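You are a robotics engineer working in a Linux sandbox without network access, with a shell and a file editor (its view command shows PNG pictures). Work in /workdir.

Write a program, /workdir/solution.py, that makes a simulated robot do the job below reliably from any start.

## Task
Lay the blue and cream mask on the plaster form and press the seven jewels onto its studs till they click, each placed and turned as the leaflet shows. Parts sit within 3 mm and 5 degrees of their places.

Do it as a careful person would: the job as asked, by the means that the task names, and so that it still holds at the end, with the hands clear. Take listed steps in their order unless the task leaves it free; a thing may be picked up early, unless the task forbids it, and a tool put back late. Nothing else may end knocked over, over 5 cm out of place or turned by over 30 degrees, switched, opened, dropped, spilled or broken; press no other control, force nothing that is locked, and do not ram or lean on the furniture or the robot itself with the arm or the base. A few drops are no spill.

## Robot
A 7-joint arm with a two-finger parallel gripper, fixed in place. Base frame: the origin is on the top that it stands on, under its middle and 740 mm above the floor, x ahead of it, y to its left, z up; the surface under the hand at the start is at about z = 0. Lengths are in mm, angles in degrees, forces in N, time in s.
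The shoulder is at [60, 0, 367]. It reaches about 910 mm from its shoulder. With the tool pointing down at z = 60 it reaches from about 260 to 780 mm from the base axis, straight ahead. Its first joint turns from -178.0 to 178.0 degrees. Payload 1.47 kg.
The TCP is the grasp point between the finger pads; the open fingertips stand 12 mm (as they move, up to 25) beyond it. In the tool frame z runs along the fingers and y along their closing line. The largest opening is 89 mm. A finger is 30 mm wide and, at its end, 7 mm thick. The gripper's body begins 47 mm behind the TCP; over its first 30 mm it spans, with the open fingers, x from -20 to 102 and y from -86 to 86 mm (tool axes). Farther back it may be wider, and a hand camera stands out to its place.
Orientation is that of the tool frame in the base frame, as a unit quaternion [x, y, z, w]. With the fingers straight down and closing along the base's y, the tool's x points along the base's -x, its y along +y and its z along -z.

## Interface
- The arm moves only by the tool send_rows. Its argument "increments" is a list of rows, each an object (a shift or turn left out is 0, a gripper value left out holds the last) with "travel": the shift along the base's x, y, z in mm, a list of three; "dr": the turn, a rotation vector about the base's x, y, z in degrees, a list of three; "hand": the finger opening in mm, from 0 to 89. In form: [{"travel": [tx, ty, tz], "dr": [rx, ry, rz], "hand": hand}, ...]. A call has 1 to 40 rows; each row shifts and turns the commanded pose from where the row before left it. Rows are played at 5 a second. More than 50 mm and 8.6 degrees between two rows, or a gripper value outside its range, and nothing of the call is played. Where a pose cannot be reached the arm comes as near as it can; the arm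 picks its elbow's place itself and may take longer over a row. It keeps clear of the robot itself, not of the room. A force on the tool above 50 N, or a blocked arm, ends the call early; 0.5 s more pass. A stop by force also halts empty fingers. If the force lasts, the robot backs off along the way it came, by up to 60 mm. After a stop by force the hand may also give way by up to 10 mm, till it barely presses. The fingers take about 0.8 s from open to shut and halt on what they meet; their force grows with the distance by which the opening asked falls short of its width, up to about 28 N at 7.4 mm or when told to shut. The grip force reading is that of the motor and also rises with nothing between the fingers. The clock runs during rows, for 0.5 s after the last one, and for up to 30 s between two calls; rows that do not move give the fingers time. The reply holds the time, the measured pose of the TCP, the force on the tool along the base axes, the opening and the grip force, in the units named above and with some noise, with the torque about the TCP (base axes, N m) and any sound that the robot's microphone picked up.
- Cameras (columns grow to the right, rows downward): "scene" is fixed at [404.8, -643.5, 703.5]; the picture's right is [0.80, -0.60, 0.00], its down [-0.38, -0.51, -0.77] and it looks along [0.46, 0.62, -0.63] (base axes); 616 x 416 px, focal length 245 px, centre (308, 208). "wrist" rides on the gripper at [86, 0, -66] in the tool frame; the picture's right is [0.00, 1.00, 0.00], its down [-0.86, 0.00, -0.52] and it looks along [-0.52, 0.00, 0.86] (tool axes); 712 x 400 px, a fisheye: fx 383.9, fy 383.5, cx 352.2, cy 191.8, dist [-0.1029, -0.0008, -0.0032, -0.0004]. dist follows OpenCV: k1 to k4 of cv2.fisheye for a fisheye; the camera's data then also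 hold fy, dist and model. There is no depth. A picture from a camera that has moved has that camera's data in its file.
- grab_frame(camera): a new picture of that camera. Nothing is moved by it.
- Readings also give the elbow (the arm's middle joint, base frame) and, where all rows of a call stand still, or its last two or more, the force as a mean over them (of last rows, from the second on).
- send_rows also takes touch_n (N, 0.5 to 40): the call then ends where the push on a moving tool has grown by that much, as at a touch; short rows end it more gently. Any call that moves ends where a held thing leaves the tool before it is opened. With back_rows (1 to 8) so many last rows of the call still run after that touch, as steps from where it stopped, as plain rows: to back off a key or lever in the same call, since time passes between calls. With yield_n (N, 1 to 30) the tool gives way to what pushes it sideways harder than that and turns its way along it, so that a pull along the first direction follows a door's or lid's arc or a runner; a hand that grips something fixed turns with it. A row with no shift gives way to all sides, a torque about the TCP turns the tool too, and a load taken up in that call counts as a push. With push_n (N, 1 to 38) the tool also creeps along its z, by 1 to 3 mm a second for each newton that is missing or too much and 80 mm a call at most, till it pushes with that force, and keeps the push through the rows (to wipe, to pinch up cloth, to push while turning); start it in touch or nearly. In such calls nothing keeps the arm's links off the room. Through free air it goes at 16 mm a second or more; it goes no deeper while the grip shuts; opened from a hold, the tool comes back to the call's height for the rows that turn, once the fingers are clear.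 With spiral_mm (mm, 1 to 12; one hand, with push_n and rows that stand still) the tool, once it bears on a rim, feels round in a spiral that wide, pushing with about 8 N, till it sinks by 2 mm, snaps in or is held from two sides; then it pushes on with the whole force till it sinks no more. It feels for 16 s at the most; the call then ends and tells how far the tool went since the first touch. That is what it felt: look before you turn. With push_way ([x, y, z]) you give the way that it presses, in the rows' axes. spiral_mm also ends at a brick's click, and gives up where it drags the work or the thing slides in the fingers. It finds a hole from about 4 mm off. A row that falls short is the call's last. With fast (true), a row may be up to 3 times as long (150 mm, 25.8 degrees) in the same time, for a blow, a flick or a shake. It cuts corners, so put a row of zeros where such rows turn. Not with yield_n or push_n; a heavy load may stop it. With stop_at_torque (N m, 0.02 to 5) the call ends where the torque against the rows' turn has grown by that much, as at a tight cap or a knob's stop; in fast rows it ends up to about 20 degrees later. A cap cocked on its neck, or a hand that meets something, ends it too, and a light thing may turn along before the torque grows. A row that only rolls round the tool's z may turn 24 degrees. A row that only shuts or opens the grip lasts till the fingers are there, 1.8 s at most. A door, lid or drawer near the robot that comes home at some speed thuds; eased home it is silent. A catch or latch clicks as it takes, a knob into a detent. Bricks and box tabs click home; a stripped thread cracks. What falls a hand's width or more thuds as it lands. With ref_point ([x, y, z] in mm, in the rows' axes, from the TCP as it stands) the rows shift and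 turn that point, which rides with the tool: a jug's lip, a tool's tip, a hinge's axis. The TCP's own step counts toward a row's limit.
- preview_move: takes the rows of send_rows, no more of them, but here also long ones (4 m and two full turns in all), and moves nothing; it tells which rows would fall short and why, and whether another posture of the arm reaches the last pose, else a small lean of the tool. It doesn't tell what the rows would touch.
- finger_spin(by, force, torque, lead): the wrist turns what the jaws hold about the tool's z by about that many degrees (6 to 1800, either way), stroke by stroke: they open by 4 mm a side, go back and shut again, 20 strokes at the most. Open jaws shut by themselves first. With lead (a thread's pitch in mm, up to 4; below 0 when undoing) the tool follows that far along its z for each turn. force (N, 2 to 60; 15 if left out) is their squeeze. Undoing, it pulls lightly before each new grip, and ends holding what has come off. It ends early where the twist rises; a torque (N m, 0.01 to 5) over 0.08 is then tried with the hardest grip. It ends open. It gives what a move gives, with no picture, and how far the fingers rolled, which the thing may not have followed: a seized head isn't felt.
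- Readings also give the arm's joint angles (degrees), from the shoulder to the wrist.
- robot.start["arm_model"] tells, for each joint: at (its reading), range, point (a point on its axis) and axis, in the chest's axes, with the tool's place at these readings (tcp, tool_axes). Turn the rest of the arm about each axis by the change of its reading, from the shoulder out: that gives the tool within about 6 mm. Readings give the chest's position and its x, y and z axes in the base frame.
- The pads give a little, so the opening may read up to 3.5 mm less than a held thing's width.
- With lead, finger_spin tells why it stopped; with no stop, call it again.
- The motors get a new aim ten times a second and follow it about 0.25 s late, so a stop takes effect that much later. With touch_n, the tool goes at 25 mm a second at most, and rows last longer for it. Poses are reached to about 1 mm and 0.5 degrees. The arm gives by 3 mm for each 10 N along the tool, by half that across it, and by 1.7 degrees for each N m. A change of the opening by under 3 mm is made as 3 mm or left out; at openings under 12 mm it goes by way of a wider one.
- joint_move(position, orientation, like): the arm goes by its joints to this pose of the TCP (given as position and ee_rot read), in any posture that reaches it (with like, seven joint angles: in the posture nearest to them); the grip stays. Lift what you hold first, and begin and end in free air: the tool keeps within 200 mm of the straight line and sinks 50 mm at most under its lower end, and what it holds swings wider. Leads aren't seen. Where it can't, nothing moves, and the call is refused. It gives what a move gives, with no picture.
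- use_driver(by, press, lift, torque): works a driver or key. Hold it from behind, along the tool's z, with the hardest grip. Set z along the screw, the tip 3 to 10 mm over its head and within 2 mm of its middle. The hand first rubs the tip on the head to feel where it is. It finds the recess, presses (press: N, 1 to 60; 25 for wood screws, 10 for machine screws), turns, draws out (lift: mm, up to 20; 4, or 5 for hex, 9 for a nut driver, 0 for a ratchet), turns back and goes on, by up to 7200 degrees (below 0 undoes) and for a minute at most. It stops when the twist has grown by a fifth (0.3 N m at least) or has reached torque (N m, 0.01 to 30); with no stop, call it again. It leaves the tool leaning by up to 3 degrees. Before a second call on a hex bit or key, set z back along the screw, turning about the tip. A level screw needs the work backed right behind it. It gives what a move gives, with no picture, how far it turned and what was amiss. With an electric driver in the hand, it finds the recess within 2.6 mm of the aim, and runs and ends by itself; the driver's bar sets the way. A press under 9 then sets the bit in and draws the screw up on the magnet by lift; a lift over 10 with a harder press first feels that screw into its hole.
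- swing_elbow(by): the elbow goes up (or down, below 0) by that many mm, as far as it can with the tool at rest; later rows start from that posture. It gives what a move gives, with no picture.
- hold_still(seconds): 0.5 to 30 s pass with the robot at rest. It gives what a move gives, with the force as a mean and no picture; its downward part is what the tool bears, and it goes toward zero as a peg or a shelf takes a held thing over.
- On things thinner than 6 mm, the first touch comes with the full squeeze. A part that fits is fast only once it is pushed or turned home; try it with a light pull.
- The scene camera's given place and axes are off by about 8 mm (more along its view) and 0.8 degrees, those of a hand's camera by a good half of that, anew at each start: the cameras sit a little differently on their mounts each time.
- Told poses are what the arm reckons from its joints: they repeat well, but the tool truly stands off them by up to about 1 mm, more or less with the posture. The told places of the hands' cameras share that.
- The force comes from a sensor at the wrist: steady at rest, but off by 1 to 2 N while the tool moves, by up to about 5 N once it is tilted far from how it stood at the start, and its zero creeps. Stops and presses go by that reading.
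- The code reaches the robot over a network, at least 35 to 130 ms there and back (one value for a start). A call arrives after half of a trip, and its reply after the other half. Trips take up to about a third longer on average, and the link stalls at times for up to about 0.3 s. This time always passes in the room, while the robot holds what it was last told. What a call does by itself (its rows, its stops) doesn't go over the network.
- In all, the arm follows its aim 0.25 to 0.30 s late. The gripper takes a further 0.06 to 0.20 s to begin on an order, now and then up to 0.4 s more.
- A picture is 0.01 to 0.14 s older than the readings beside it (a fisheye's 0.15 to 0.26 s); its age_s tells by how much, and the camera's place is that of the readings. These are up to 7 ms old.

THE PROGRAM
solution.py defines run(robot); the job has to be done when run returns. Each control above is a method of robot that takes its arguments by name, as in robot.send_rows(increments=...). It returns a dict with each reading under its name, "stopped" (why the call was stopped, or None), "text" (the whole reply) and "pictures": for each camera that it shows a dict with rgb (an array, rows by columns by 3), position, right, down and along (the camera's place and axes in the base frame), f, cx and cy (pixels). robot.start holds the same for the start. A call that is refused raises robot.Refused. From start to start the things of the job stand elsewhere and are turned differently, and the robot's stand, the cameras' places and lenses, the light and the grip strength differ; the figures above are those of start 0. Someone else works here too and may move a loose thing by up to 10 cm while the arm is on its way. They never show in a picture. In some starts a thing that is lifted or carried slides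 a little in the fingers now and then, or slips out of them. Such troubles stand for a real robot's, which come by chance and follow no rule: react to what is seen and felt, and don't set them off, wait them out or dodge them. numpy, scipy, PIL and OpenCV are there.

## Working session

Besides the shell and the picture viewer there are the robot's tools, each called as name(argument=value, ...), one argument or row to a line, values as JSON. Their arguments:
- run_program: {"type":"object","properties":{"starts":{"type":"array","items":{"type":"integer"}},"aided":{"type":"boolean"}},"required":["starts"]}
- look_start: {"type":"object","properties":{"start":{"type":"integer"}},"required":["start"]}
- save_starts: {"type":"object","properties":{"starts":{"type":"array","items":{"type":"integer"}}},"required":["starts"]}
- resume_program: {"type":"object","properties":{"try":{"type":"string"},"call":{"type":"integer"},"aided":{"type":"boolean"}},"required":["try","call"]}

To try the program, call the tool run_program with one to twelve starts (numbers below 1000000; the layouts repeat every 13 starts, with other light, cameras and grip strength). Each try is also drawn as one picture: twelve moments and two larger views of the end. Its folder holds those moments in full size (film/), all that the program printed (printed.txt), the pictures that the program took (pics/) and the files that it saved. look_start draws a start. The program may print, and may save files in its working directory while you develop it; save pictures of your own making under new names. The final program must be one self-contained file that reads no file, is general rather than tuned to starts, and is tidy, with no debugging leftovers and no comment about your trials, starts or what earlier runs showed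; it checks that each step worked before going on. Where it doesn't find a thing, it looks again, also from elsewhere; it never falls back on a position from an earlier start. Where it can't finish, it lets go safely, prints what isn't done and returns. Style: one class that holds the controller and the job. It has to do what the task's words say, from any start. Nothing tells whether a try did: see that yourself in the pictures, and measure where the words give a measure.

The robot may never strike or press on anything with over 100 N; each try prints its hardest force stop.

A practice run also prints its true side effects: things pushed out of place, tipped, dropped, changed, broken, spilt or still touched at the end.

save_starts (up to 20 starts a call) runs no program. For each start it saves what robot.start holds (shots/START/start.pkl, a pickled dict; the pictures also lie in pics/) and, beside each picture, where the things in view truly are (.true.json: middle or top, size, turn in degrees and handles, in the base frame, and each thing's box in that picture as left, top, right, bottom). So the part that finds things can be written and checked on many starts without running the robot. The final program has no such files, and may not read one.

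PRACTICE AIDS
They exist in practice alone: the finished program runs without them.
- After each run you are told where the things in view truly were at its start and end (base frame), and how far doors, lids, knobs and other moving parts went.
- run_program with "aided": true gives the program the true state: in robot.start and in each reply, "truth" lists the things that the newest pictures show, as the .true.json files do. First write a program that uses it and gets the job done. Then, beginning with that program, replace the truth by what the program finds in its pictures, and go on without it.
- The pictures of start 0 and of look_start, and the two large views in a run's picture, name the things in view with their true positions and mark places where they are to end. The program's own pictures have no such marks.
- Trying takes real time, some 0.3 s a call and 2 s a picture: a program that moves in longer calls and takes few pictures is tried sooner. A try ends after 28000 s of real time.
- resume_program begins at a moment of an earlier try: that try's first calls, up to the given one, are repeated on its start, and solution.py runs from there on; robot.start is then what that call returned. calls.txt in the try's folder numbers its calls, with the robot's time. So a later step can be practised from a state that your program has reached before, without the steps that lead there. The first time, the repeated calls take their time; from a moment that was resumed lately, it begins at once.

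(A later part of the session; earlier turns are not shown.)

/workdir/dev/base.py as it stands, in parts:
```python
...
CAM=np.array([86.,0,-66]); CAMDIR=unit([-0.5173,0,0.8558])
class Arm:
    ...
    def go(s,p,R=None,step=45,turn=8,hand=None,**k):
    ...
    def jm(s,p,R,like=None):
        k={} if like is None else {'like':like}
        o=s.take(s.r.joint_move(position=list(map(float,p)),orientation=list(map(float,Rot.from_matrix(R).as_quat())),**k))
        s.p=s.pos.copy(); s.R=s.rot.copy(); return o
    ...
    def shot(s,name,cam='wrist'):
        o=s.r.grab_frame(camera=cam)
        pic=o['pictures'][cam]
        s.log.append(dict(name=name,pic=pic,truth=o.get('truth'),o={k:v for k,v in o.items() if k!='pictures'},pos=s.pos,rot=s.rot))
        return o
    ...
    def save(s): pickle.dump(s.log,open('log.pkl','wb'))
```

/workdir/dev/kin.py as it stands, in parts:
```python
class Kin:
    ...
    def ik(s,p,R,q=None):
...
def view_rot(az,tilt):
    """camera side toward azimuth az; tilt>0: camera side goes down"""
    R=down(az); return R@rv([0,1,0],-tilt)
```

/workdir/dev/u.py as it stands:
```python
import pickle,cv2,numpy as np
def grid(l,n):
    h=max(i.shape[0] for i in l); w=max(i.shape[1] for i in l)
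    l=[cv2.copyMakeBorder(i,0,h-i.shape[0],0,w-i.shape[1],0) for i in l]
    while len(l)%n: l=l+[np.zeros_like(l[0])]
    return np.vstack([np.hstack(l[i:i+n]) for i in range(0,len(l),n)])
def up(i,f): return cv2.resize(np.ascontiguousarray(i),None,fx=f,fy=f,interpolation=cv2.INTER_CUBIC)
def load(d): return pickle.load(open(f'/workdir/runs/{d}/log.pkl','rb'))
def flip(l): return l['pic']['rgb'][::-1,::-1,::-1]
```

View /workdir/pics/a.png

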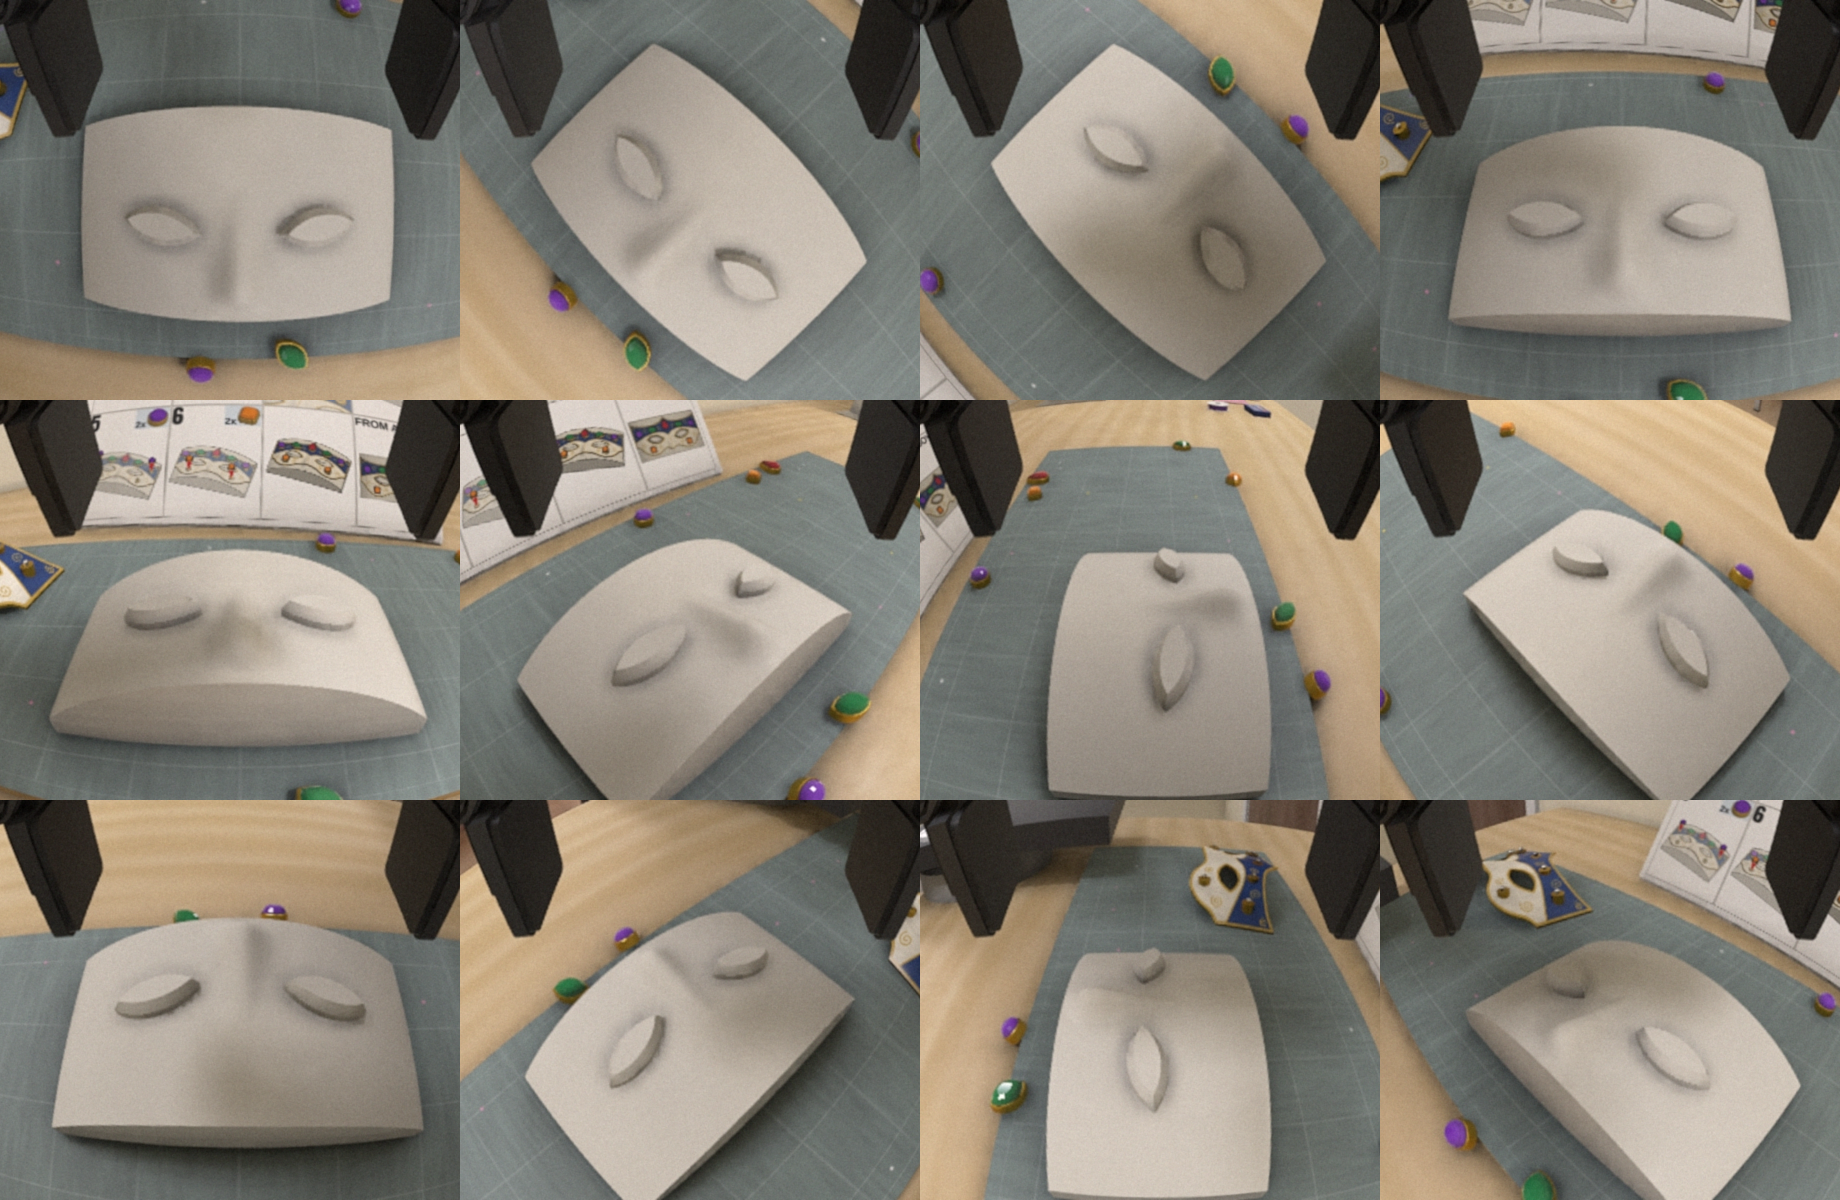

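View /workdir/pics/b.png

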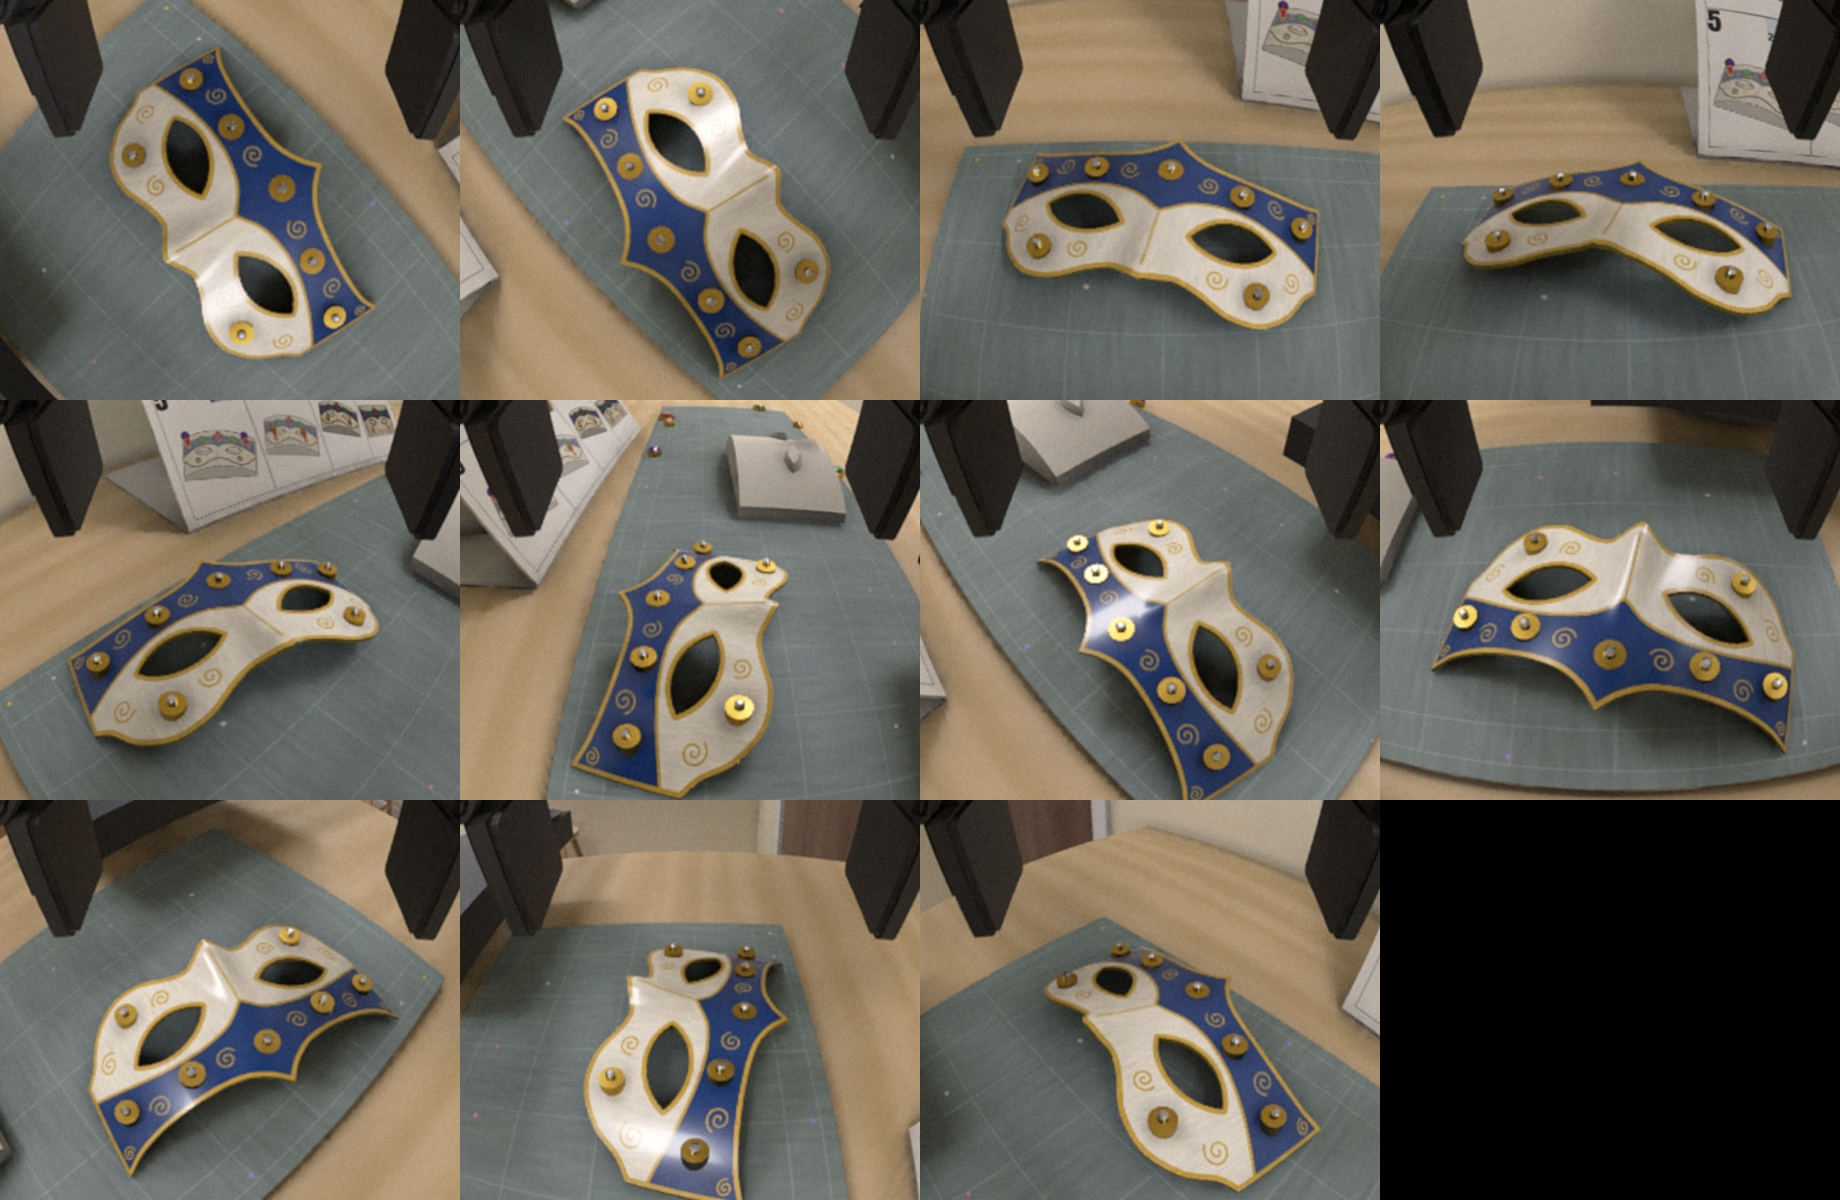

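View /workdir/pics/c.png

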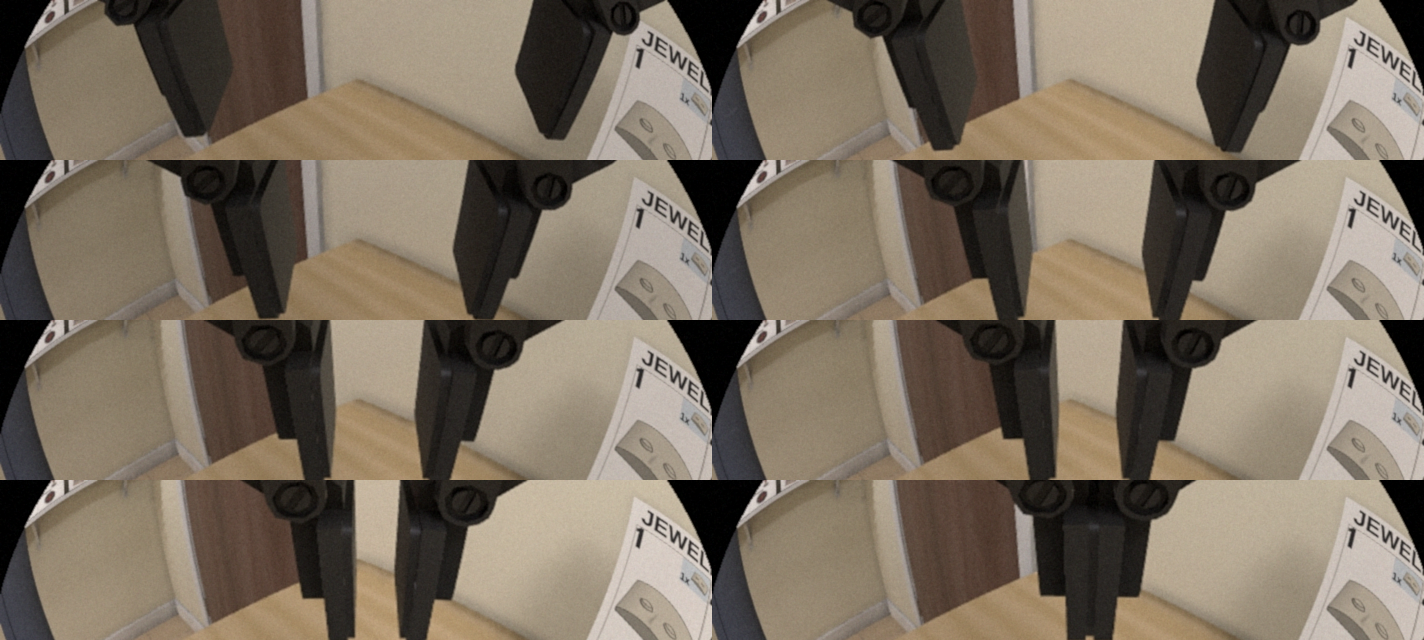

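```bash
cd /workdir; cat > dev/e3.py <<'EOF'
def visit(a,K,T,az,tilt,dist,name,safe=130):
    R=view_rot(az,tilt); p=np.asarray(T,float)-R@(CAM+CAMDIR*dist)
    hi=np.array([p[0],p[1],max(p[2],safe)])
    q=K.ik(hi,R); 
    if q is None or K.ik(p,R) is None: return False
    a.go([a.p[0],a.p[1],max(a.p[2],safe)])
    try: o=a.jm(hi,R,like=list(np.degrees(q)))
    except a.r.Refused as e: print('refused',name,az,tilt,e); return False
    a.go(p,R); a.r.hold_still(seconds=0.5); a.shot(name); a.log[-1]['T']=T
    return True
def run(robot):
    a=Arm(robot); K=Kin(robot.start)
    T={}
    def add(tr):
        for t in tr:
            if t['name'].endswith('jewel'): T[(t['name'],round(t['centre'][0]/10),round(t['centre'][1]/10))]=t
    add(robot.start['truth'])
    form=[t for t in robot.start['truth'] if 'form' in t['name']][0]
    odd=[t for t in T.values() if t['tilt']>0]
    if not odd:
        seen=set()
        for t in sorted(T.values(),key=lambda t:t['centre'][0]):
            if t['name'] in seen or t['centre'][0]<250: continue
            seen.add(t['name'])
            for az,tilt in ((0,-31),(90,-31),(0,28),(45,0),(90,28),(135,15),(180,28),(225,0),(270,28),(315,15)):
                visit(a,K,t['centre'],t['yaw']+az,tilt,140 if tilt<0 else 112,json.dumps(t))
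    for t in odd:
        c=t['centre']; b=np.degrees(np.arctan2(c[1],c[0]-60))+180
        for az,tilt in ((0,-15),(0,20),(70,5),(-70,5),(180,-31),(150,0)):
            if np.hypot(c[0]-form['centre'][0],c[1]-form['centre'][1])<160 and tilt>0: tilt=0
            visit(a,K,c,b+az,tilt,165 if np.hypot(c[0]-form['centre'][0],c[1]-form['centre'][1])<160 else 140,json.dumps(t))
    a.save()
EOF
cat dev/base.py dev/kin.py dev/e3.py > solution.py
```

```text
(no output)
```

run_program(
  starts=[3,8,0,10],
  aided=true,
)

```text
start 3: the program ran to its end; ended at 193 s after 170 calls; force stops 0; side effects: none; picture: runs/006_start3/film.png
truly, at the start (base frame, mm): plaster face form middle [596.0, -157.0, 37.0], turned -85.0 degrees; blue and cream mask middle [820.0, -333.0, 32.0], turned -23.0 degrees; red teardrop jewel middle [287.0, -305.0, 16.0], turned 122.0 degrees; green pointed jewel middle [497.0, -242.0, 16.0], turned 6.0 degrees; green pointed jewel middle [359.0, -243.0, 16.0], turned 61.0 degrees; purple round jewel middle [467.0, -172.0, 16.0], turned -20.0 degrees; purple round jewel middle [370.0, -381.0, 16.0], turned -9.0 degrees; orange square jewel middle [208.0, -303.0, 16.0], turned -112.0 degrees; orange square jewel middle [260.0, -381.0, 16.0], turned -56.0 degrees; jewel project board middle [576.0, -284.0, 5.0], turned -177.0 degrees
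truly, at the end (base frame, mm): plaster face form middle [596.0, -157.0, 37.0], turned -85.0 degrees; red teardrop jewel middle [287.0, -305.0, 16.0], turned 122.0 degrees; green pointed jewel middle [497.0, -242.0, 16.0], turned 6.0 degrees; green pointed jewel middle [359.0, -243.0, 16.0], turned 61.0 degrees; purple round jewel middle [467.0, -172.0, 16.0], turned -20.0 degrees; purple round jewel middle [370.0, -381.0, 16.0], turned -9.0 degrees; orange square jewel middle [208.0, -303.0, 16.0], turned -112.0 degrees; orange square jewel middle [260.0, -381.0, 16.0], turned -56.0 degrees; jewel project board middle [576.0, -284.0, 5.0], turned -177.0 degrees; jewel leaflet middle [538.0, -566.0, 133.0], turned -178.0 degrees

start 8: the program ran to its end; ended at 102 s after 80 calls; force stops 0; side effects: none; picture: runs/006_start8/film.png
truly, at the start (base frame, mm): plaster face form middle [429.0, -44.0, 37.0], turned 121.0 degrees; blue and cream mask middle [267.0, 103.0, 32.0], turned -37.0 degrees; red teardrop jewel middle [713.0, -304.0, 16.0], turned -141.0 degrees; green pointed jewel middle [593.0, -401.0, 8.0], turned 109.0 degrees; green pointed jewel middle [759.0, -125.0, 8.0], turned -64.0 degrees; purple round jewel middle [402.0, -187.0, 11.0], turned 8.0 degrees; purple round jewel middle [565.0, -141.0, 16.0], turned 22.0 degrees; orange square jewel middle [635.0, -231.0, 16.0], turned -97.0 degrees; orange square jewel middle [518.0, -329.0, 8.0], turned 18.0 degrees
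truly, at the end (base frame, mm): plaster face form middle [429.0, -44.0, 37.0], turned 121.0 degrees; blue and cream mask middle [267.0, 103.0, 32.0], turned -37.0 degrees; red teardrop jewel middle [713.0, -304.0, 16.0], turned -141.0 degrees; green pointed jewel middle [593.0, -401.0, 8.0], turned 109.0 degrees; green pointed jewel middle [759.0, -125.0, 8.0], turned -64.0 degrees; purple round jewel middle [402.0, -187.0, 11.0], turned 8.0 degrees; orange square jewel middle [635.0, -231.0, 16.0], turned -97.0 degrees; orange square jewel middle [518.0, -329.0, 8.0], turned 18.0 degrees; jewel project board middle [460.0, -51.0, 5.0], turned -43.0 degrees; jewel leaflet middle [705.0, 96.0, 133.0], turned -43.0 degrees

start 0: the program ran to its end; ended at 27 s after 20 calls; force stops 0; side effects: none; picture: runs/006_start0/film.png
truly, at the start (base frame, mm): plaster face form middle [249.0, 519.0, 37.0], turned -42.0 degrees; blue and cream mask middle [334.0, 765.0, 32.0], turned 98.0 degrees; red teardrop jewel middle [449.0, 264.0, 7.0], turned -135.0 degrees; green pointed jewel middle [267.0, 299.0, 16.0], turned -166.0 degrees; green pointed jewel middle [231.0, 206.0, 16.0], turned -24.0 degrees; purple round jewel middle [307.0, 315.0, 16.0], turned 1.0 degrees; purple round jewel middle [405.0, 496.0, 16.0], turned -14.0 degrees; orange square jewel middle [167.0, 315.0, 16.0], turned -175.0 degrees; orange square jewel middle [322.0, 149.0, 16.0], turned 106.0 degrees; jewel project board middle [295.0, 540.0, 5.0], turned -90.0 degrees
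truly, at the end (base frame, mm): plaster face form middle [249.0, 519.0, 37.0], turned -42.0 degrees; blue and cream mask middle [334.0, 765.0, 32.0], turned 98.0 degrees; red teardrop jewel middle [449.0, 264.0, 7.0], turned -135.0 degrees; green pointed jewel middle [267.0, 299.0, 16.0], turned -166.0 degrees; green pointed jewel middle [231.0, 206.0, 16.0], turned -24.0 degrees; purple round jewel middle [307.0, 315.0, 16.0], turned 1.0 degrees; purple round jewel middle [405.0, 496.0, 16.0], turned -14.0 degrees; orange square jewel middle [167.0, 315.0, 16.0], turned -175.0 degrees; jewel leaflet middle [571.0, 543.0, 133.0], turned -94.0 degrees; jewel project board middle [295.0, 540.0, 5.0], turned -90.0 degrees

start 10: the program ran to its end; ended at 53 s after 40 calls; force stops 0; side effects: none; picture: runs/006_start10/film.png
truly, at the start (base frame, mm): plaster face form middle [260.0, 259.0, 37.0], turned 0.0 degrees; blue and cream mask middle [14.0, 276.0, 32.0], turned 6.0 degrees; red teardrop jewel middle [657.0, 280.0, 16.0], turned -75.0 degrees; green pointed jewel middle [223.0, 139.0, 7.0], turned -27.0 degrees; green pointed jewel middle [582.0, 344.0, 16.0], turned -142.0 degrees; purple round jewel middle [392.0, 156.0, 11.0], turned -78.0 degrees; purple round jewel middle [420.0, 411.0, 16.0], turned 167.0 degrees; orange square jewel middle [514.0, 157.0, 11.0], turned -122.0 degrees; orange square jewel middle [406.0, 195.0, 16.0], turned -26.0 degrees; jewel project board middle [260.0, 295.0, 5.0], turned 0.0 degrees
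truly, at the end (base frame, mm): plaster face form middle [260.0, 259.0, 37.0], turned 0.0 degrees; blue and cream mask middle [14.0, 276.0, 32.0], turned 6.0 degrees; red teardrop jewel middle [657.0, 280.0, 16.0], turned -75.0 degrees; green pointed jewel middle [223.0, 139.0, 7.0], turned -27.0 degrees; green pointed jewel middle [582.0, 344.0, 16.0], turned -142.0 degrees; purple round jewel middle [392.0, 156.0, 11.0], turned -78.0 degrees; purple round jewel middle [420.0, 411.0, 16.0], turned 167.0 degrees; orange square jewel middle [514.0, 157.0, 11.0], turned -122.0 degrees; orange square jewel middle [406.0, 195.0, 16.0], turned -26.0 degrees; jewel project board middle [260.0, 295.0, 5.0], turned 0.0 degrees
```

```bash
cd /workdir; cat >> dev/u.py <<'EOF'
def proj(pic,P):
    Q=(np.asarray(P,float)-pic['position'])@np.array([pic['right'],pic['down'],pic['along']]).T
    r=np.hypot(Q[...,0],Q[...,1])+1e-9; th=np.arctan2(r,Q[...,2]); k=pic['dist']; t2=th*th
    d=th*(1+t2*(k[0]+t2*(k[1]+t2*(k[2]+t2*k[3]))))/r
    return np.stack([pic['cx']+pic['f']*d*Q[...,0],pic['cy']+pic['fy']*d*Q[...,1]],-1)
def crop(l,P,h,f):
    u=proj(l['pic'],P); return up(cv2.getRectSubPix(l['pic']['rgb'],(2*h,2*h),tuple(map(float,u)))[::-1,::-1,::-1],f)
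EOF
python3 -c "
from dev.u import *
import json
L=load('006_start3')
print([(l['name'][10:14]) for l in L])
cv2.imwrite('pics/a.png',grid([crop(l,l['T'],62,1.85) for l in L],8))
L=load('006_start8')+load('006_start0')+load('006_start10')
print([(l['name'][10:14],json.loads(l['name'])['tilt']) for l in L])
cv2.imwrite('pics/b.png',grid([crop(l,l['T'],52,2.2) for l in L],8))
"
```

```text
['oran', 'oran', 'oran', 'oran', 'oran', 'oran', 'oran', 'oran', 'oran', 'red ', 'red ', 'red ', 'red ', 'red ', 'red ', 'red ', 'red ', 'gree', 'gree', 'gree', 'gree', 'gree', 'gree', 'gree', 'gree', 'purp', 'purp', 'purp', 'purp', 'purp', 'purp', 'purp', 'purp', 'purp']
[('gree', 90), ('gree', 90), ('gree', 90), ('gree', 90), ('gree', 130), ('gree', 130), ('gree', 130), ('gree', 130), ('purp', 38), ('purp', 38), ('purp', 38), ('purp', 38), ('oran', 122), ('oran', 122), ('oran', 122), ('oran', 122), ('red ', 180), ('red ', 180), ('red ', 180), ('red ', 180), ('purp', 37), ('purp', 37), ('purp', 37), ('purp', 37), ('oran', 37), ('oran', 37), ('oran', 37), ('oran', 37)]
```

View /workdir/pics/a.png

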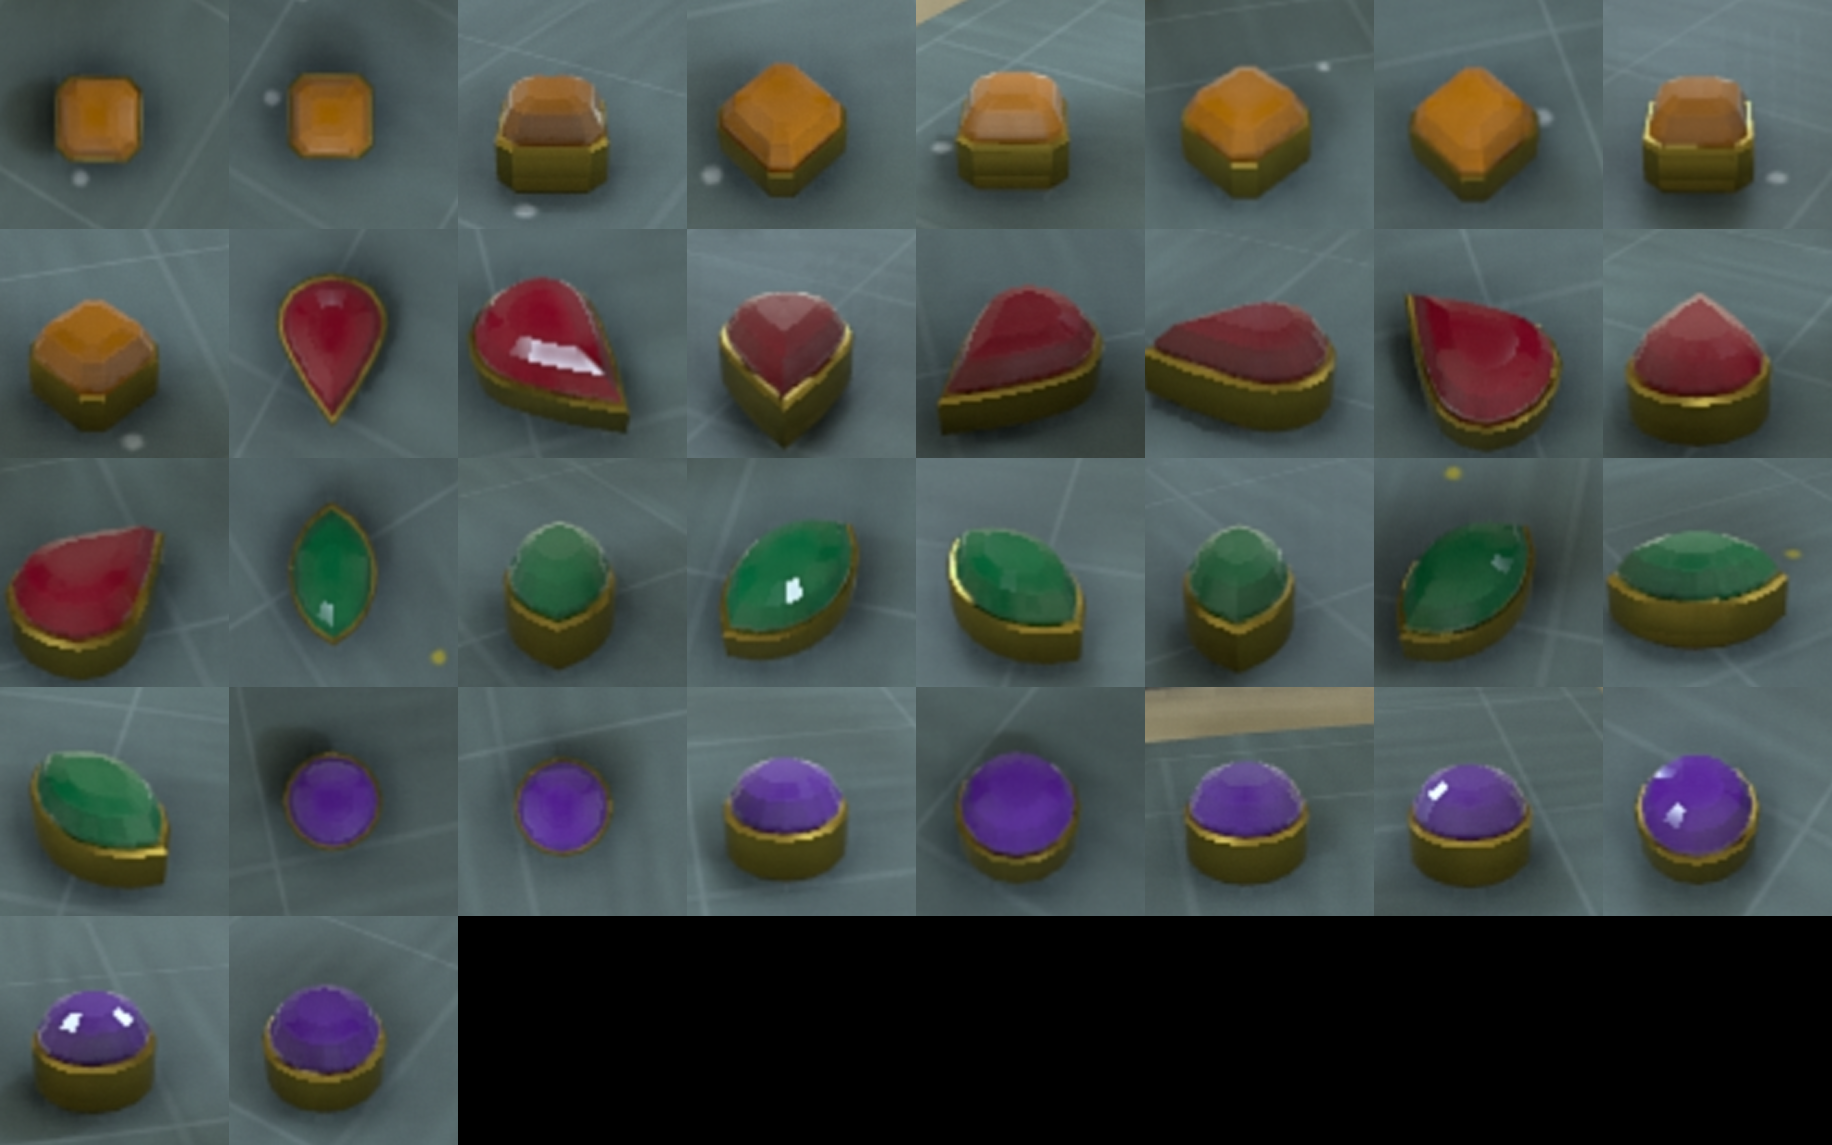

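View /workdir/pics/b.png

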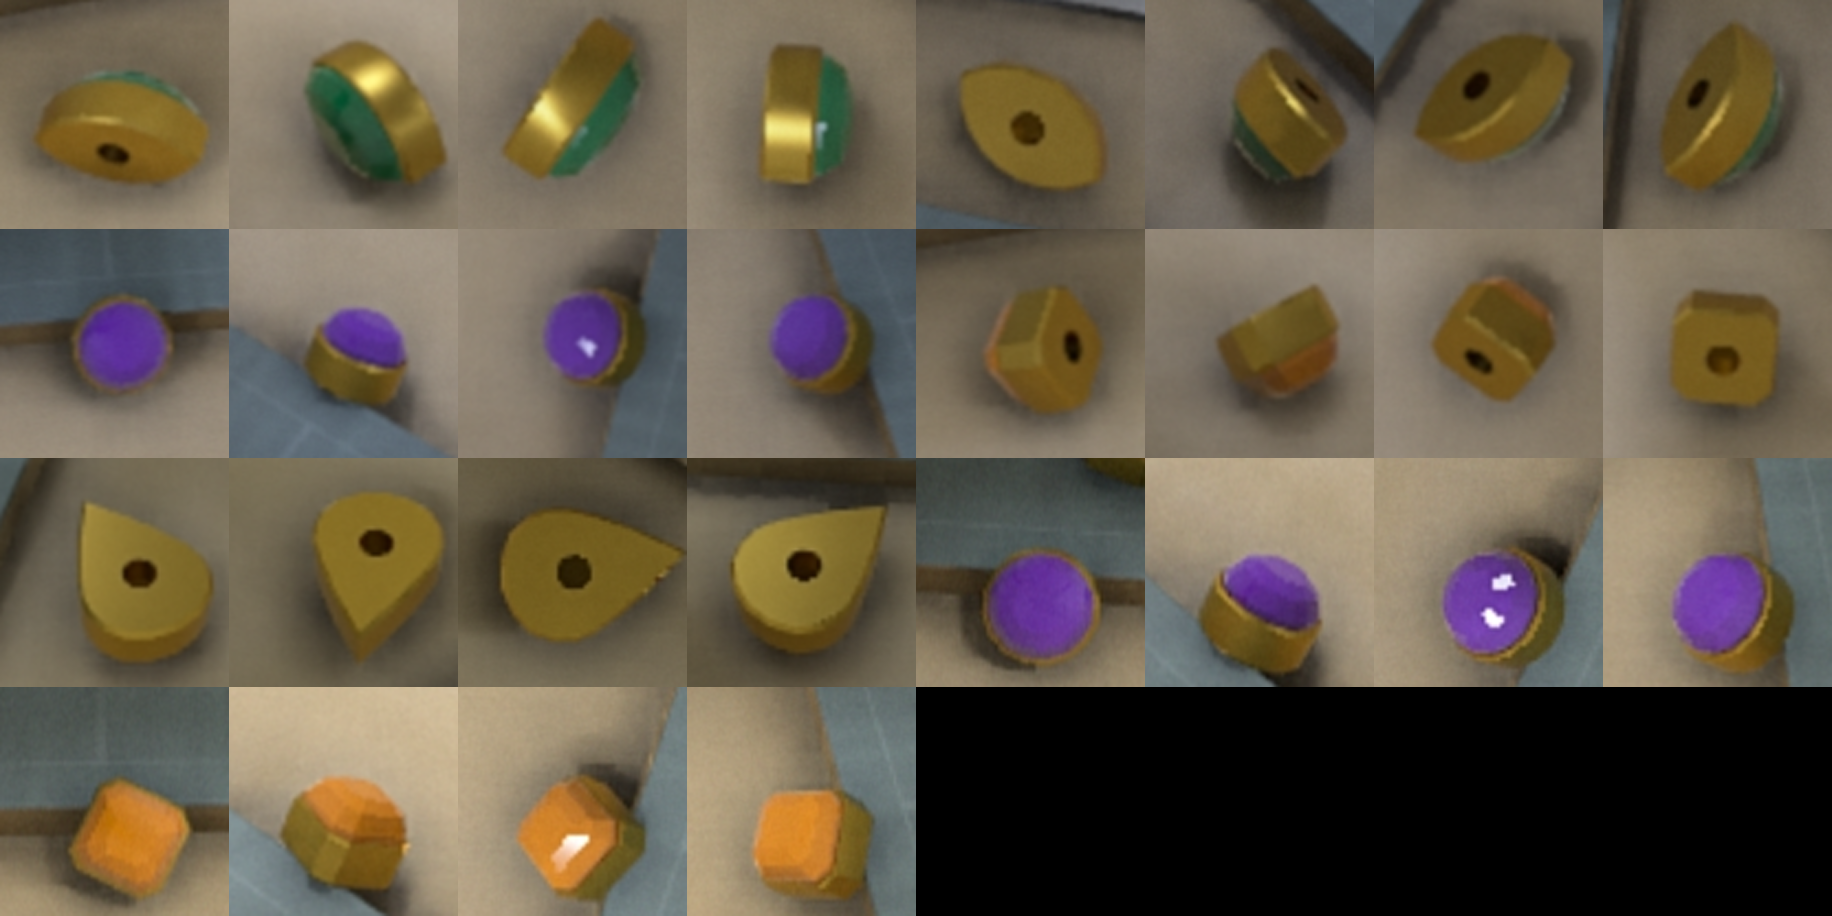

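```bash
cd /workdir; cat > dev/v.py <<'EOF'
import numpy as np, cv2
from scipy.spatial.transform import Rotation as Rot
from scipy.optimize import least_squares
from dev.u import *
def rot(w): return Rot.from_rotvec(w).as_matrix()
class Cam:
    def __init__(s,pic):
        s.pic=pic; s.R0=Rot.from_matrix(np.array([pic['right'],pic['down'],pic['along']])).as_matrix(); s.c0=np.array(pic['position'],float)
        s.rgb=pic['rgb']; s.lab=cv2.cvtColor(s.rgb.astype(np.float32)/255,cv2.COLOR_RGB2Lab); s.set(np.zeros(9))
    def set(s,m):
        m=np.r_[m,np.zeros(9-len(m))]
        s.R=rot(np.radians(m[3:6]))@s.R0; s.c=s.c0+s.R0.T@m[:3]; s.fs=1+m[6]/100; s.dc=m[7:9]; return s
    def local(s,P): return (P-s.c)@s.R.T
    def proj(s,P):
        Q=s.local(np.asarray(P,float)); pic=s.pic
        r=np.hypot(Q[...,0],Q[...,1])+1e-9; th=np.arctan2(r,Q[...,2]); k=pic['dist']; t2=th*th
        d=s.fs*th*(1+t2*(k[0]+t2*(k[1]+t2*(k[2]+t2*k[3]))))/r
        return np.stack([pic['cx']+pic['f']*d*Q[...,0],pic['cy']+pic['fy']*d*Q[...,1]],-1)+s.dc
    def rays(s,uv):
        pic=s.pic; x=(np.asarray(uv,float)-s.dc-[pic['cx'],pic['cy']])/[pic['f'],pic['fy']]/s.fs
        rd=np.linalg.norm(x,axis=-1)+1e-9; th=rd.copy(); k=pic['dist']
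        for _ in range(20):
            t2=th*th; th=np.minimum(rd/(1+t2*(k[0]+t2*(k[1]+t2*(k[2]+t2*k[3])))),1.5)
        return np.concatenate([x*(np.sin(th)/rd)[...,None],np.cos(th)[...,None]],-1)@s.R
    def sample(s,uv,img=None):
        uv=np.asarray(uv,np.float32); return cv2.remap(s.lab if img is None else img,uv[...,0],uv[...,1],cv2.INTER_LINEAR,borderMode=cv2.BORDER_REPLICATE)
def hull_samples(cam,V,step):
    """silhouette of a convex vertex set: (i,j,t)"""
    d=V-cam.c; z=d.mean(0); z/=np.linalg.norm(z); x=np.cross(z,[0.3,0.9,0.1]); x/=np.linalg.norm(x); y=np.cross(z,x)
    q=np.stack([d@x,d@y],1)/(d@z)[:,None]
    h=cv2.convexHull((q*1000).astype(np.float32),returnPoints=False)[:,0]
    a=h; b=np.roll(h,-1); L=np.linalg.norm(cam.proj(V[a])-cam.proj(V[b]),axis=1); c=np.r_[0,np.cumsum(L)]
    sp=np.arange(step/2,c[-1],step); k=np.searchsorted(c,sp)-1
    return a[k],b[k],(sp-c[k])/L[k]
def normals(cam,X,T):
    u=cam.proj(X); t=cam.proj(X+0.05*T/np.linalg.norm(T,axis=1,keepdims=True))-u; t/=np.linalg.norm(t,axis=1,keepdims=True)+1e-12
    return u,np.stack([t[:,1],-t[:,0]],1)
def search(cam,u,n,r,score,img=None):
    s=np.arange(-r-1.5,r+1.6,0.5); t=np.stack([-n[:,1],n[:,0]],1)
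    pr=sum(cam.sample(u[:,None]+n[:,None]*s[None,:,None]+k*t[:,None],img) for k in (-1,0,1))/3
    g=score(pr[:,:-4],pr[:,4:]); s=s[2:-2]
    k=np.argmax((g*np.exp(-0.5*(s/r)**2))[:,1:-1],1)+1; i=np.arange(len(u))
    a,b,c=g[i,k-1],g[i,k],g[i,k+1]; ok=(b>=a)&(b>=c)
    off=s[k]+0.5*np.clip(0.5*(a-c)/(a-2*b+c-1e-9),-1,1)
    return u+n*off[:,None],b*ok
def pose(p): return rot(np.radians([p[3],p[4],0]))@rot(np.radians([0,0,p[5]])),np.array(p[:3])
def fingers_free(u):
    return ~((u[:,1]>255)&(((u[:,0]>60)&(u[:,0]<215))|((u[:,0]>470)&(u[:,0]<640))))&(u[:,0]>30)&(u[:,0]<680)&(u[:,1]>4)&(u[:,1]<395)
EOF
cat > dev/f1.py <<'EOF'
from dev.v import *
L=load('005_start11'); F=[Cam(l['pic']) for l in L if l['name']=='form']
xs=np.linspace(-1,1,39)
def verts(s):
    hx,hy,h0,hf,hb,k4=s
    top=lambda h: h0+(h-h0)*((1-k4)*(1-xs**2)+k4*(1-xs**4))
    return np.vstack([np.c_[xs*hx,-hy+0*xs,top(hf)],np.c_[xs*hx,hy+0*xs,top(hb)],[[a*hx,b*hy,0] for a in(-1,1) for b in (-1,1)]])
x=np.r_[np.zeros(9),370,264,9,0,0,0, 95,53,10,45,45,0]
def W(x):
    R,t=pose(x[9:15]); return verts(x[15:])@R.T+t
for it,r in enumerate((14,10,7,5,3,3,2,2)):
    V=W(x); obs=[]
    for c in F:
        c.set(x[:9]); a,b,t=hull_samples(c,V,4); X=V[a]+(V[b]-V[a])*t[:,None]
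        u,n=normals(c,X,V[b]-V[a]); f,g=search(c,u,n,r,lambda i,o:np.linalg.norm((i-o)*[1,1.5,1.5],axis=-1))
        k=fingers_free(u)&(g>8); obs.append((a[k],b[k],t[k],f[k],n[k]))
    def res(x):
        V=W(x); out=[]
        for c,(a,b,t,f,n) in zip(F,obs):
            out.append(((c.set(x[:9]).proj(V[a]+(V[b]-V[a])*t[:,None])-f)*n).sum(1))
        return np.r_[np.concatenate(out),x[:3]/5,x[3:6]/.5,x[6]/1,x[7:9]/2,x[12:14]*20]
    o=least_squares(res,x,loss='cauchy',f_scale=max(.4,r/5)); x=o.x
    print(r,np.median(abs(o.fun)).round(3),x.round(2))
np.save('dev/m11.npy',x[:9])
ims=[]
V=W(x)
for c,(a,b,t,f,n) in zip(F,obs):
    u=c.set(x[:9]).proj(V[a]+(V[b]-V[a])*t[:,None]); e=((u-f)*n).sum(1); print(np.median(e).round(2),np.median(abs(e)).round(2),end=' | ')
EOF
python3 -m dev.f1
```

```text
14 0.522 [ 3.7900e+00  3.7000e+00  2.8560e+01  2.7800e+00 -3.1200e+00 -3.4000e-01
 -1.9200e+00  1.7230e+01  1.9450e+01  3.6952e+02  2.6343e+02  1.2690e+01
 -2.0000e-02  1.0000e-02 -8.3000e-01  8.7310e+01  4.9300e+01  1.1410e+01
  4.1780e+01  4.2690e+01  7.0000e-02]
10 0.22 [ 3.3000e+00  1.9600e+00  1.3890e+01  5.3000e-01 -6.1000e-01  3.0000e-02
 -8.3000e-01 -9.1000e-01  1.1000e+00  3.6964e+02  2.6357e+02  1.0220e+01
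 -5.0000e-02 -2.0000e-02 -5.4000e-01  9.4510e+01  5.2780e+01  1.2130e+01
  4.5420e+01  4.5780e+01  1.2000e-01]
7 0.182 [ 3.5400e+00  1.8900e+00  1.0890e+01  4.9000e-01 -6.5000e-01  1.0000e-02
 -3.5000e-01 -3.4000e-01  5.7000e-01  3.6964e+02  2.6367e+02  9.6200e+00
 -1.0000e-02 -2.0000e-02 -5.7000e-01  9.5530e+01  5.3330e+01  1.2310e+01
  4.6310e+01  4.6340e+01  1.3000e-01]
5 0.173 [ 3.5900e+00  1.8400e+00  1.0590e+01  5.1000e-01 -6.5000e-01  0.0000e+00
 -2.2000e-01 -2.7000e-01  6.2000e-01  3.6965e+02  2.6368e+02  9.6100e+00
 -1.0000e-02 -1.0000e-02 -5.8000e-01  9.5520e+01  5.3330e+01  1.2290e+01
  4.6360e+01  4.6330e+01  1.3000e-01]
3 0.162 [ 3.5800e+00  1.8000e+00  1.0570e+01  4.7000e-01 -6.4000e-01  0.0000e+00
 -1.8000e-01 -2.9000e-01  3.5000e-01  3.6965e+02  2.6368e+02  9.6300e+00
 -1.0000e-02 -0.0000e+00 -5.8000e-01  9.5500e+01  5.3320e+01  1.2260e+01
  4.6320e+01  4.6290e+01  1.3000e-01]
3 0.164 [ 3.5800e+00  1.8000e+00  1.0570e+01  4.8000e-01 -6.4000e-01  0.0000e+00
 -1.8000e-01 -3.3000e-01  4.2000e-01  3.6965e+02  2.6368e+02  9.6200e+00
 -1.0000e-02 -0.0000e+00 -5.8000e-01  9.5490e+01  5.3320e+01  1.2280e+01
  4.6330e+01  4.6300e+01  1.3000e-01]
2 0.144 [ 3.5300e+00  1.7900e+00  1.0770e+01  4.5000e-01 -6.7000e-01  1.0000e-02
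 -1.8000e-01 -2.2000e-01  2.5000e-01  3.6964e+02  2.6367e+02  9.6500e+00
 -0.0000e+00 -0.0000e+00 -5.6000e-01  9.5420e+01  5.3270e+01  1.2220e+01
  4.6250e+01  4.6230e+01  1.3000e-01]
2 0.143 [ 3.5500e+00  1.8300e+00  1.0600e+01  4.7000e-01 -6.8000e-01  1.0000e-02
 -1.6000e-01 -8.0000e-02  4.2000e-01  3.6964e+02  2.6368e+02  9.6200e+00
 -0.0000e+00 -0.0000e+00 -5.7000e-01  9.5470e+01  5.3310e+01  1.2240e+01
  4.6310e+01  4.6270e+01  1.3000e-01]
-0.02 0.13 | -0.07 0.1 | -0.01 0.16 | -0.03 0.15 | -0.01 0.11 | 0.15 0.16 | -0.06 0.33 | 0.04 0.16 | 0.04 0.14 | 0.11 0.37 | 0.02 0.19 | 0.01 0.09 | 
```

```bash
cd /workdir; cat >> dev/v.py <<'EOF'
np.set_printoptions(suppress=True,linewidth=170)
def arch(x,R=150): return np.sqrt(R*R-np.asarray(x)**2)-R
EOF
cat > dev/f1.py <<'EOF'
from dev.v import *
L=load('005_start11'); F=[Cam(l['pic']) for l in L if l['name']=='form']
xs=np.linspace(-1,1,39)
def verts(s):
    hx,hy,R,h=s
    top=h+arch(xs*hx,R)
    return np.vstack([np.c_[xs*hx,-hy+0*xs,top],np.c_[xs*hx,hy+0*xs,top],[[a*hx,b*hy,0] for a in(-1,1) for b in (-1,1)]])
def W(x):
    R,t=pose(x[9:15]); return verts(x[15:])@R.T+t
for gam in (1,1.5,2.2):
  x=np.r_[3.5,1.8,10,.5,-.6,0,0,0,0,370,264,9,0,0,0, 95,53,150,46]
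  for it,r in enumerate((5,3,2,2)):
    V=W(x); obs=[]
    for c in F:
        c.set(x[:9]); a,b,t=hull_samples(c,V,4); X=V[a]+(V[b]-V[a])*t[:,None]
        u,n=normals(c,X,V[b]-V[a]); f,g=search(c,u,n,r,lambda i,o:np.linalg.norm((i-o),axis=-1),(c.rgb.astype(np.float32)/255)**gam)
        k=fingers_free(u)&(g>.08); obs.append((a[k],b[k],t[k],f[k],n[k]))
    def res(x):
        V=W(x); out=[]
        for c,(a,b,t,f,n) in zip(F,obs):
            out.append(((c.set(x[:9]).proj(V[a]+(V[b]-V[a])*t[:,None])-f)*n).sum(1))
        return np.r_[np.concatenate(out),x[:3]/5,x[3:6]/.5,x[6]*100,x[7:9]*100,x[12:14]*20]
    o=least_squares(res,x,loss='cauchy',f_scale=max(.4,r/5)); x=o.x
  print(gam,np.median(abs(o.fun)).round(3),x.round(2))
np.save('dev/m11.npy',x[:9]); np.save('dev/f11.npy',x[9:15])
EOF
python3 -m dev.f1; python3 -c "
from dev.u import *
L=load('005_start11')
cv2.imwrite('pics/a.png',grid([up(flip(L[12])[40:200,250:450],4),up(flip(L[15])[150:310,380:580],4),up(flip(L[17])[200:360,280:480],4),up(flip(L[19])[160:320,130:330],4)],2))"
```

```text
1 0.144 [  3.53   1.77  10.45   0.42  -0.7    0.01  -0.     0.     0.   369.63 263.67   9.72   0.    -0.    -0.57  95.34  53.24 150.54  46.17]
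1.5 0.143 [  3.51   1.74  10.61   0.43  -0.7    0.01  -0.     0.     0.   369.63 263.66   9.71  -0.    -0.    -0.56  95.19  53.13 150.31  46.17]
2.2 0.146 [  3.51   1.71  10.85   0.44  -0.7    0.01  -0.     0.     0.   369.64 263.65   9.74  -0.01   0.02  -0.57  94.96  53.   149.98  46.13]/workdir/dev/v.py:50: RuntimeWarning: invalid value encountered in sqrt
  def arch(x,R=150): return np.sqrt(R*R-np.asarray(x)**2)-R
```

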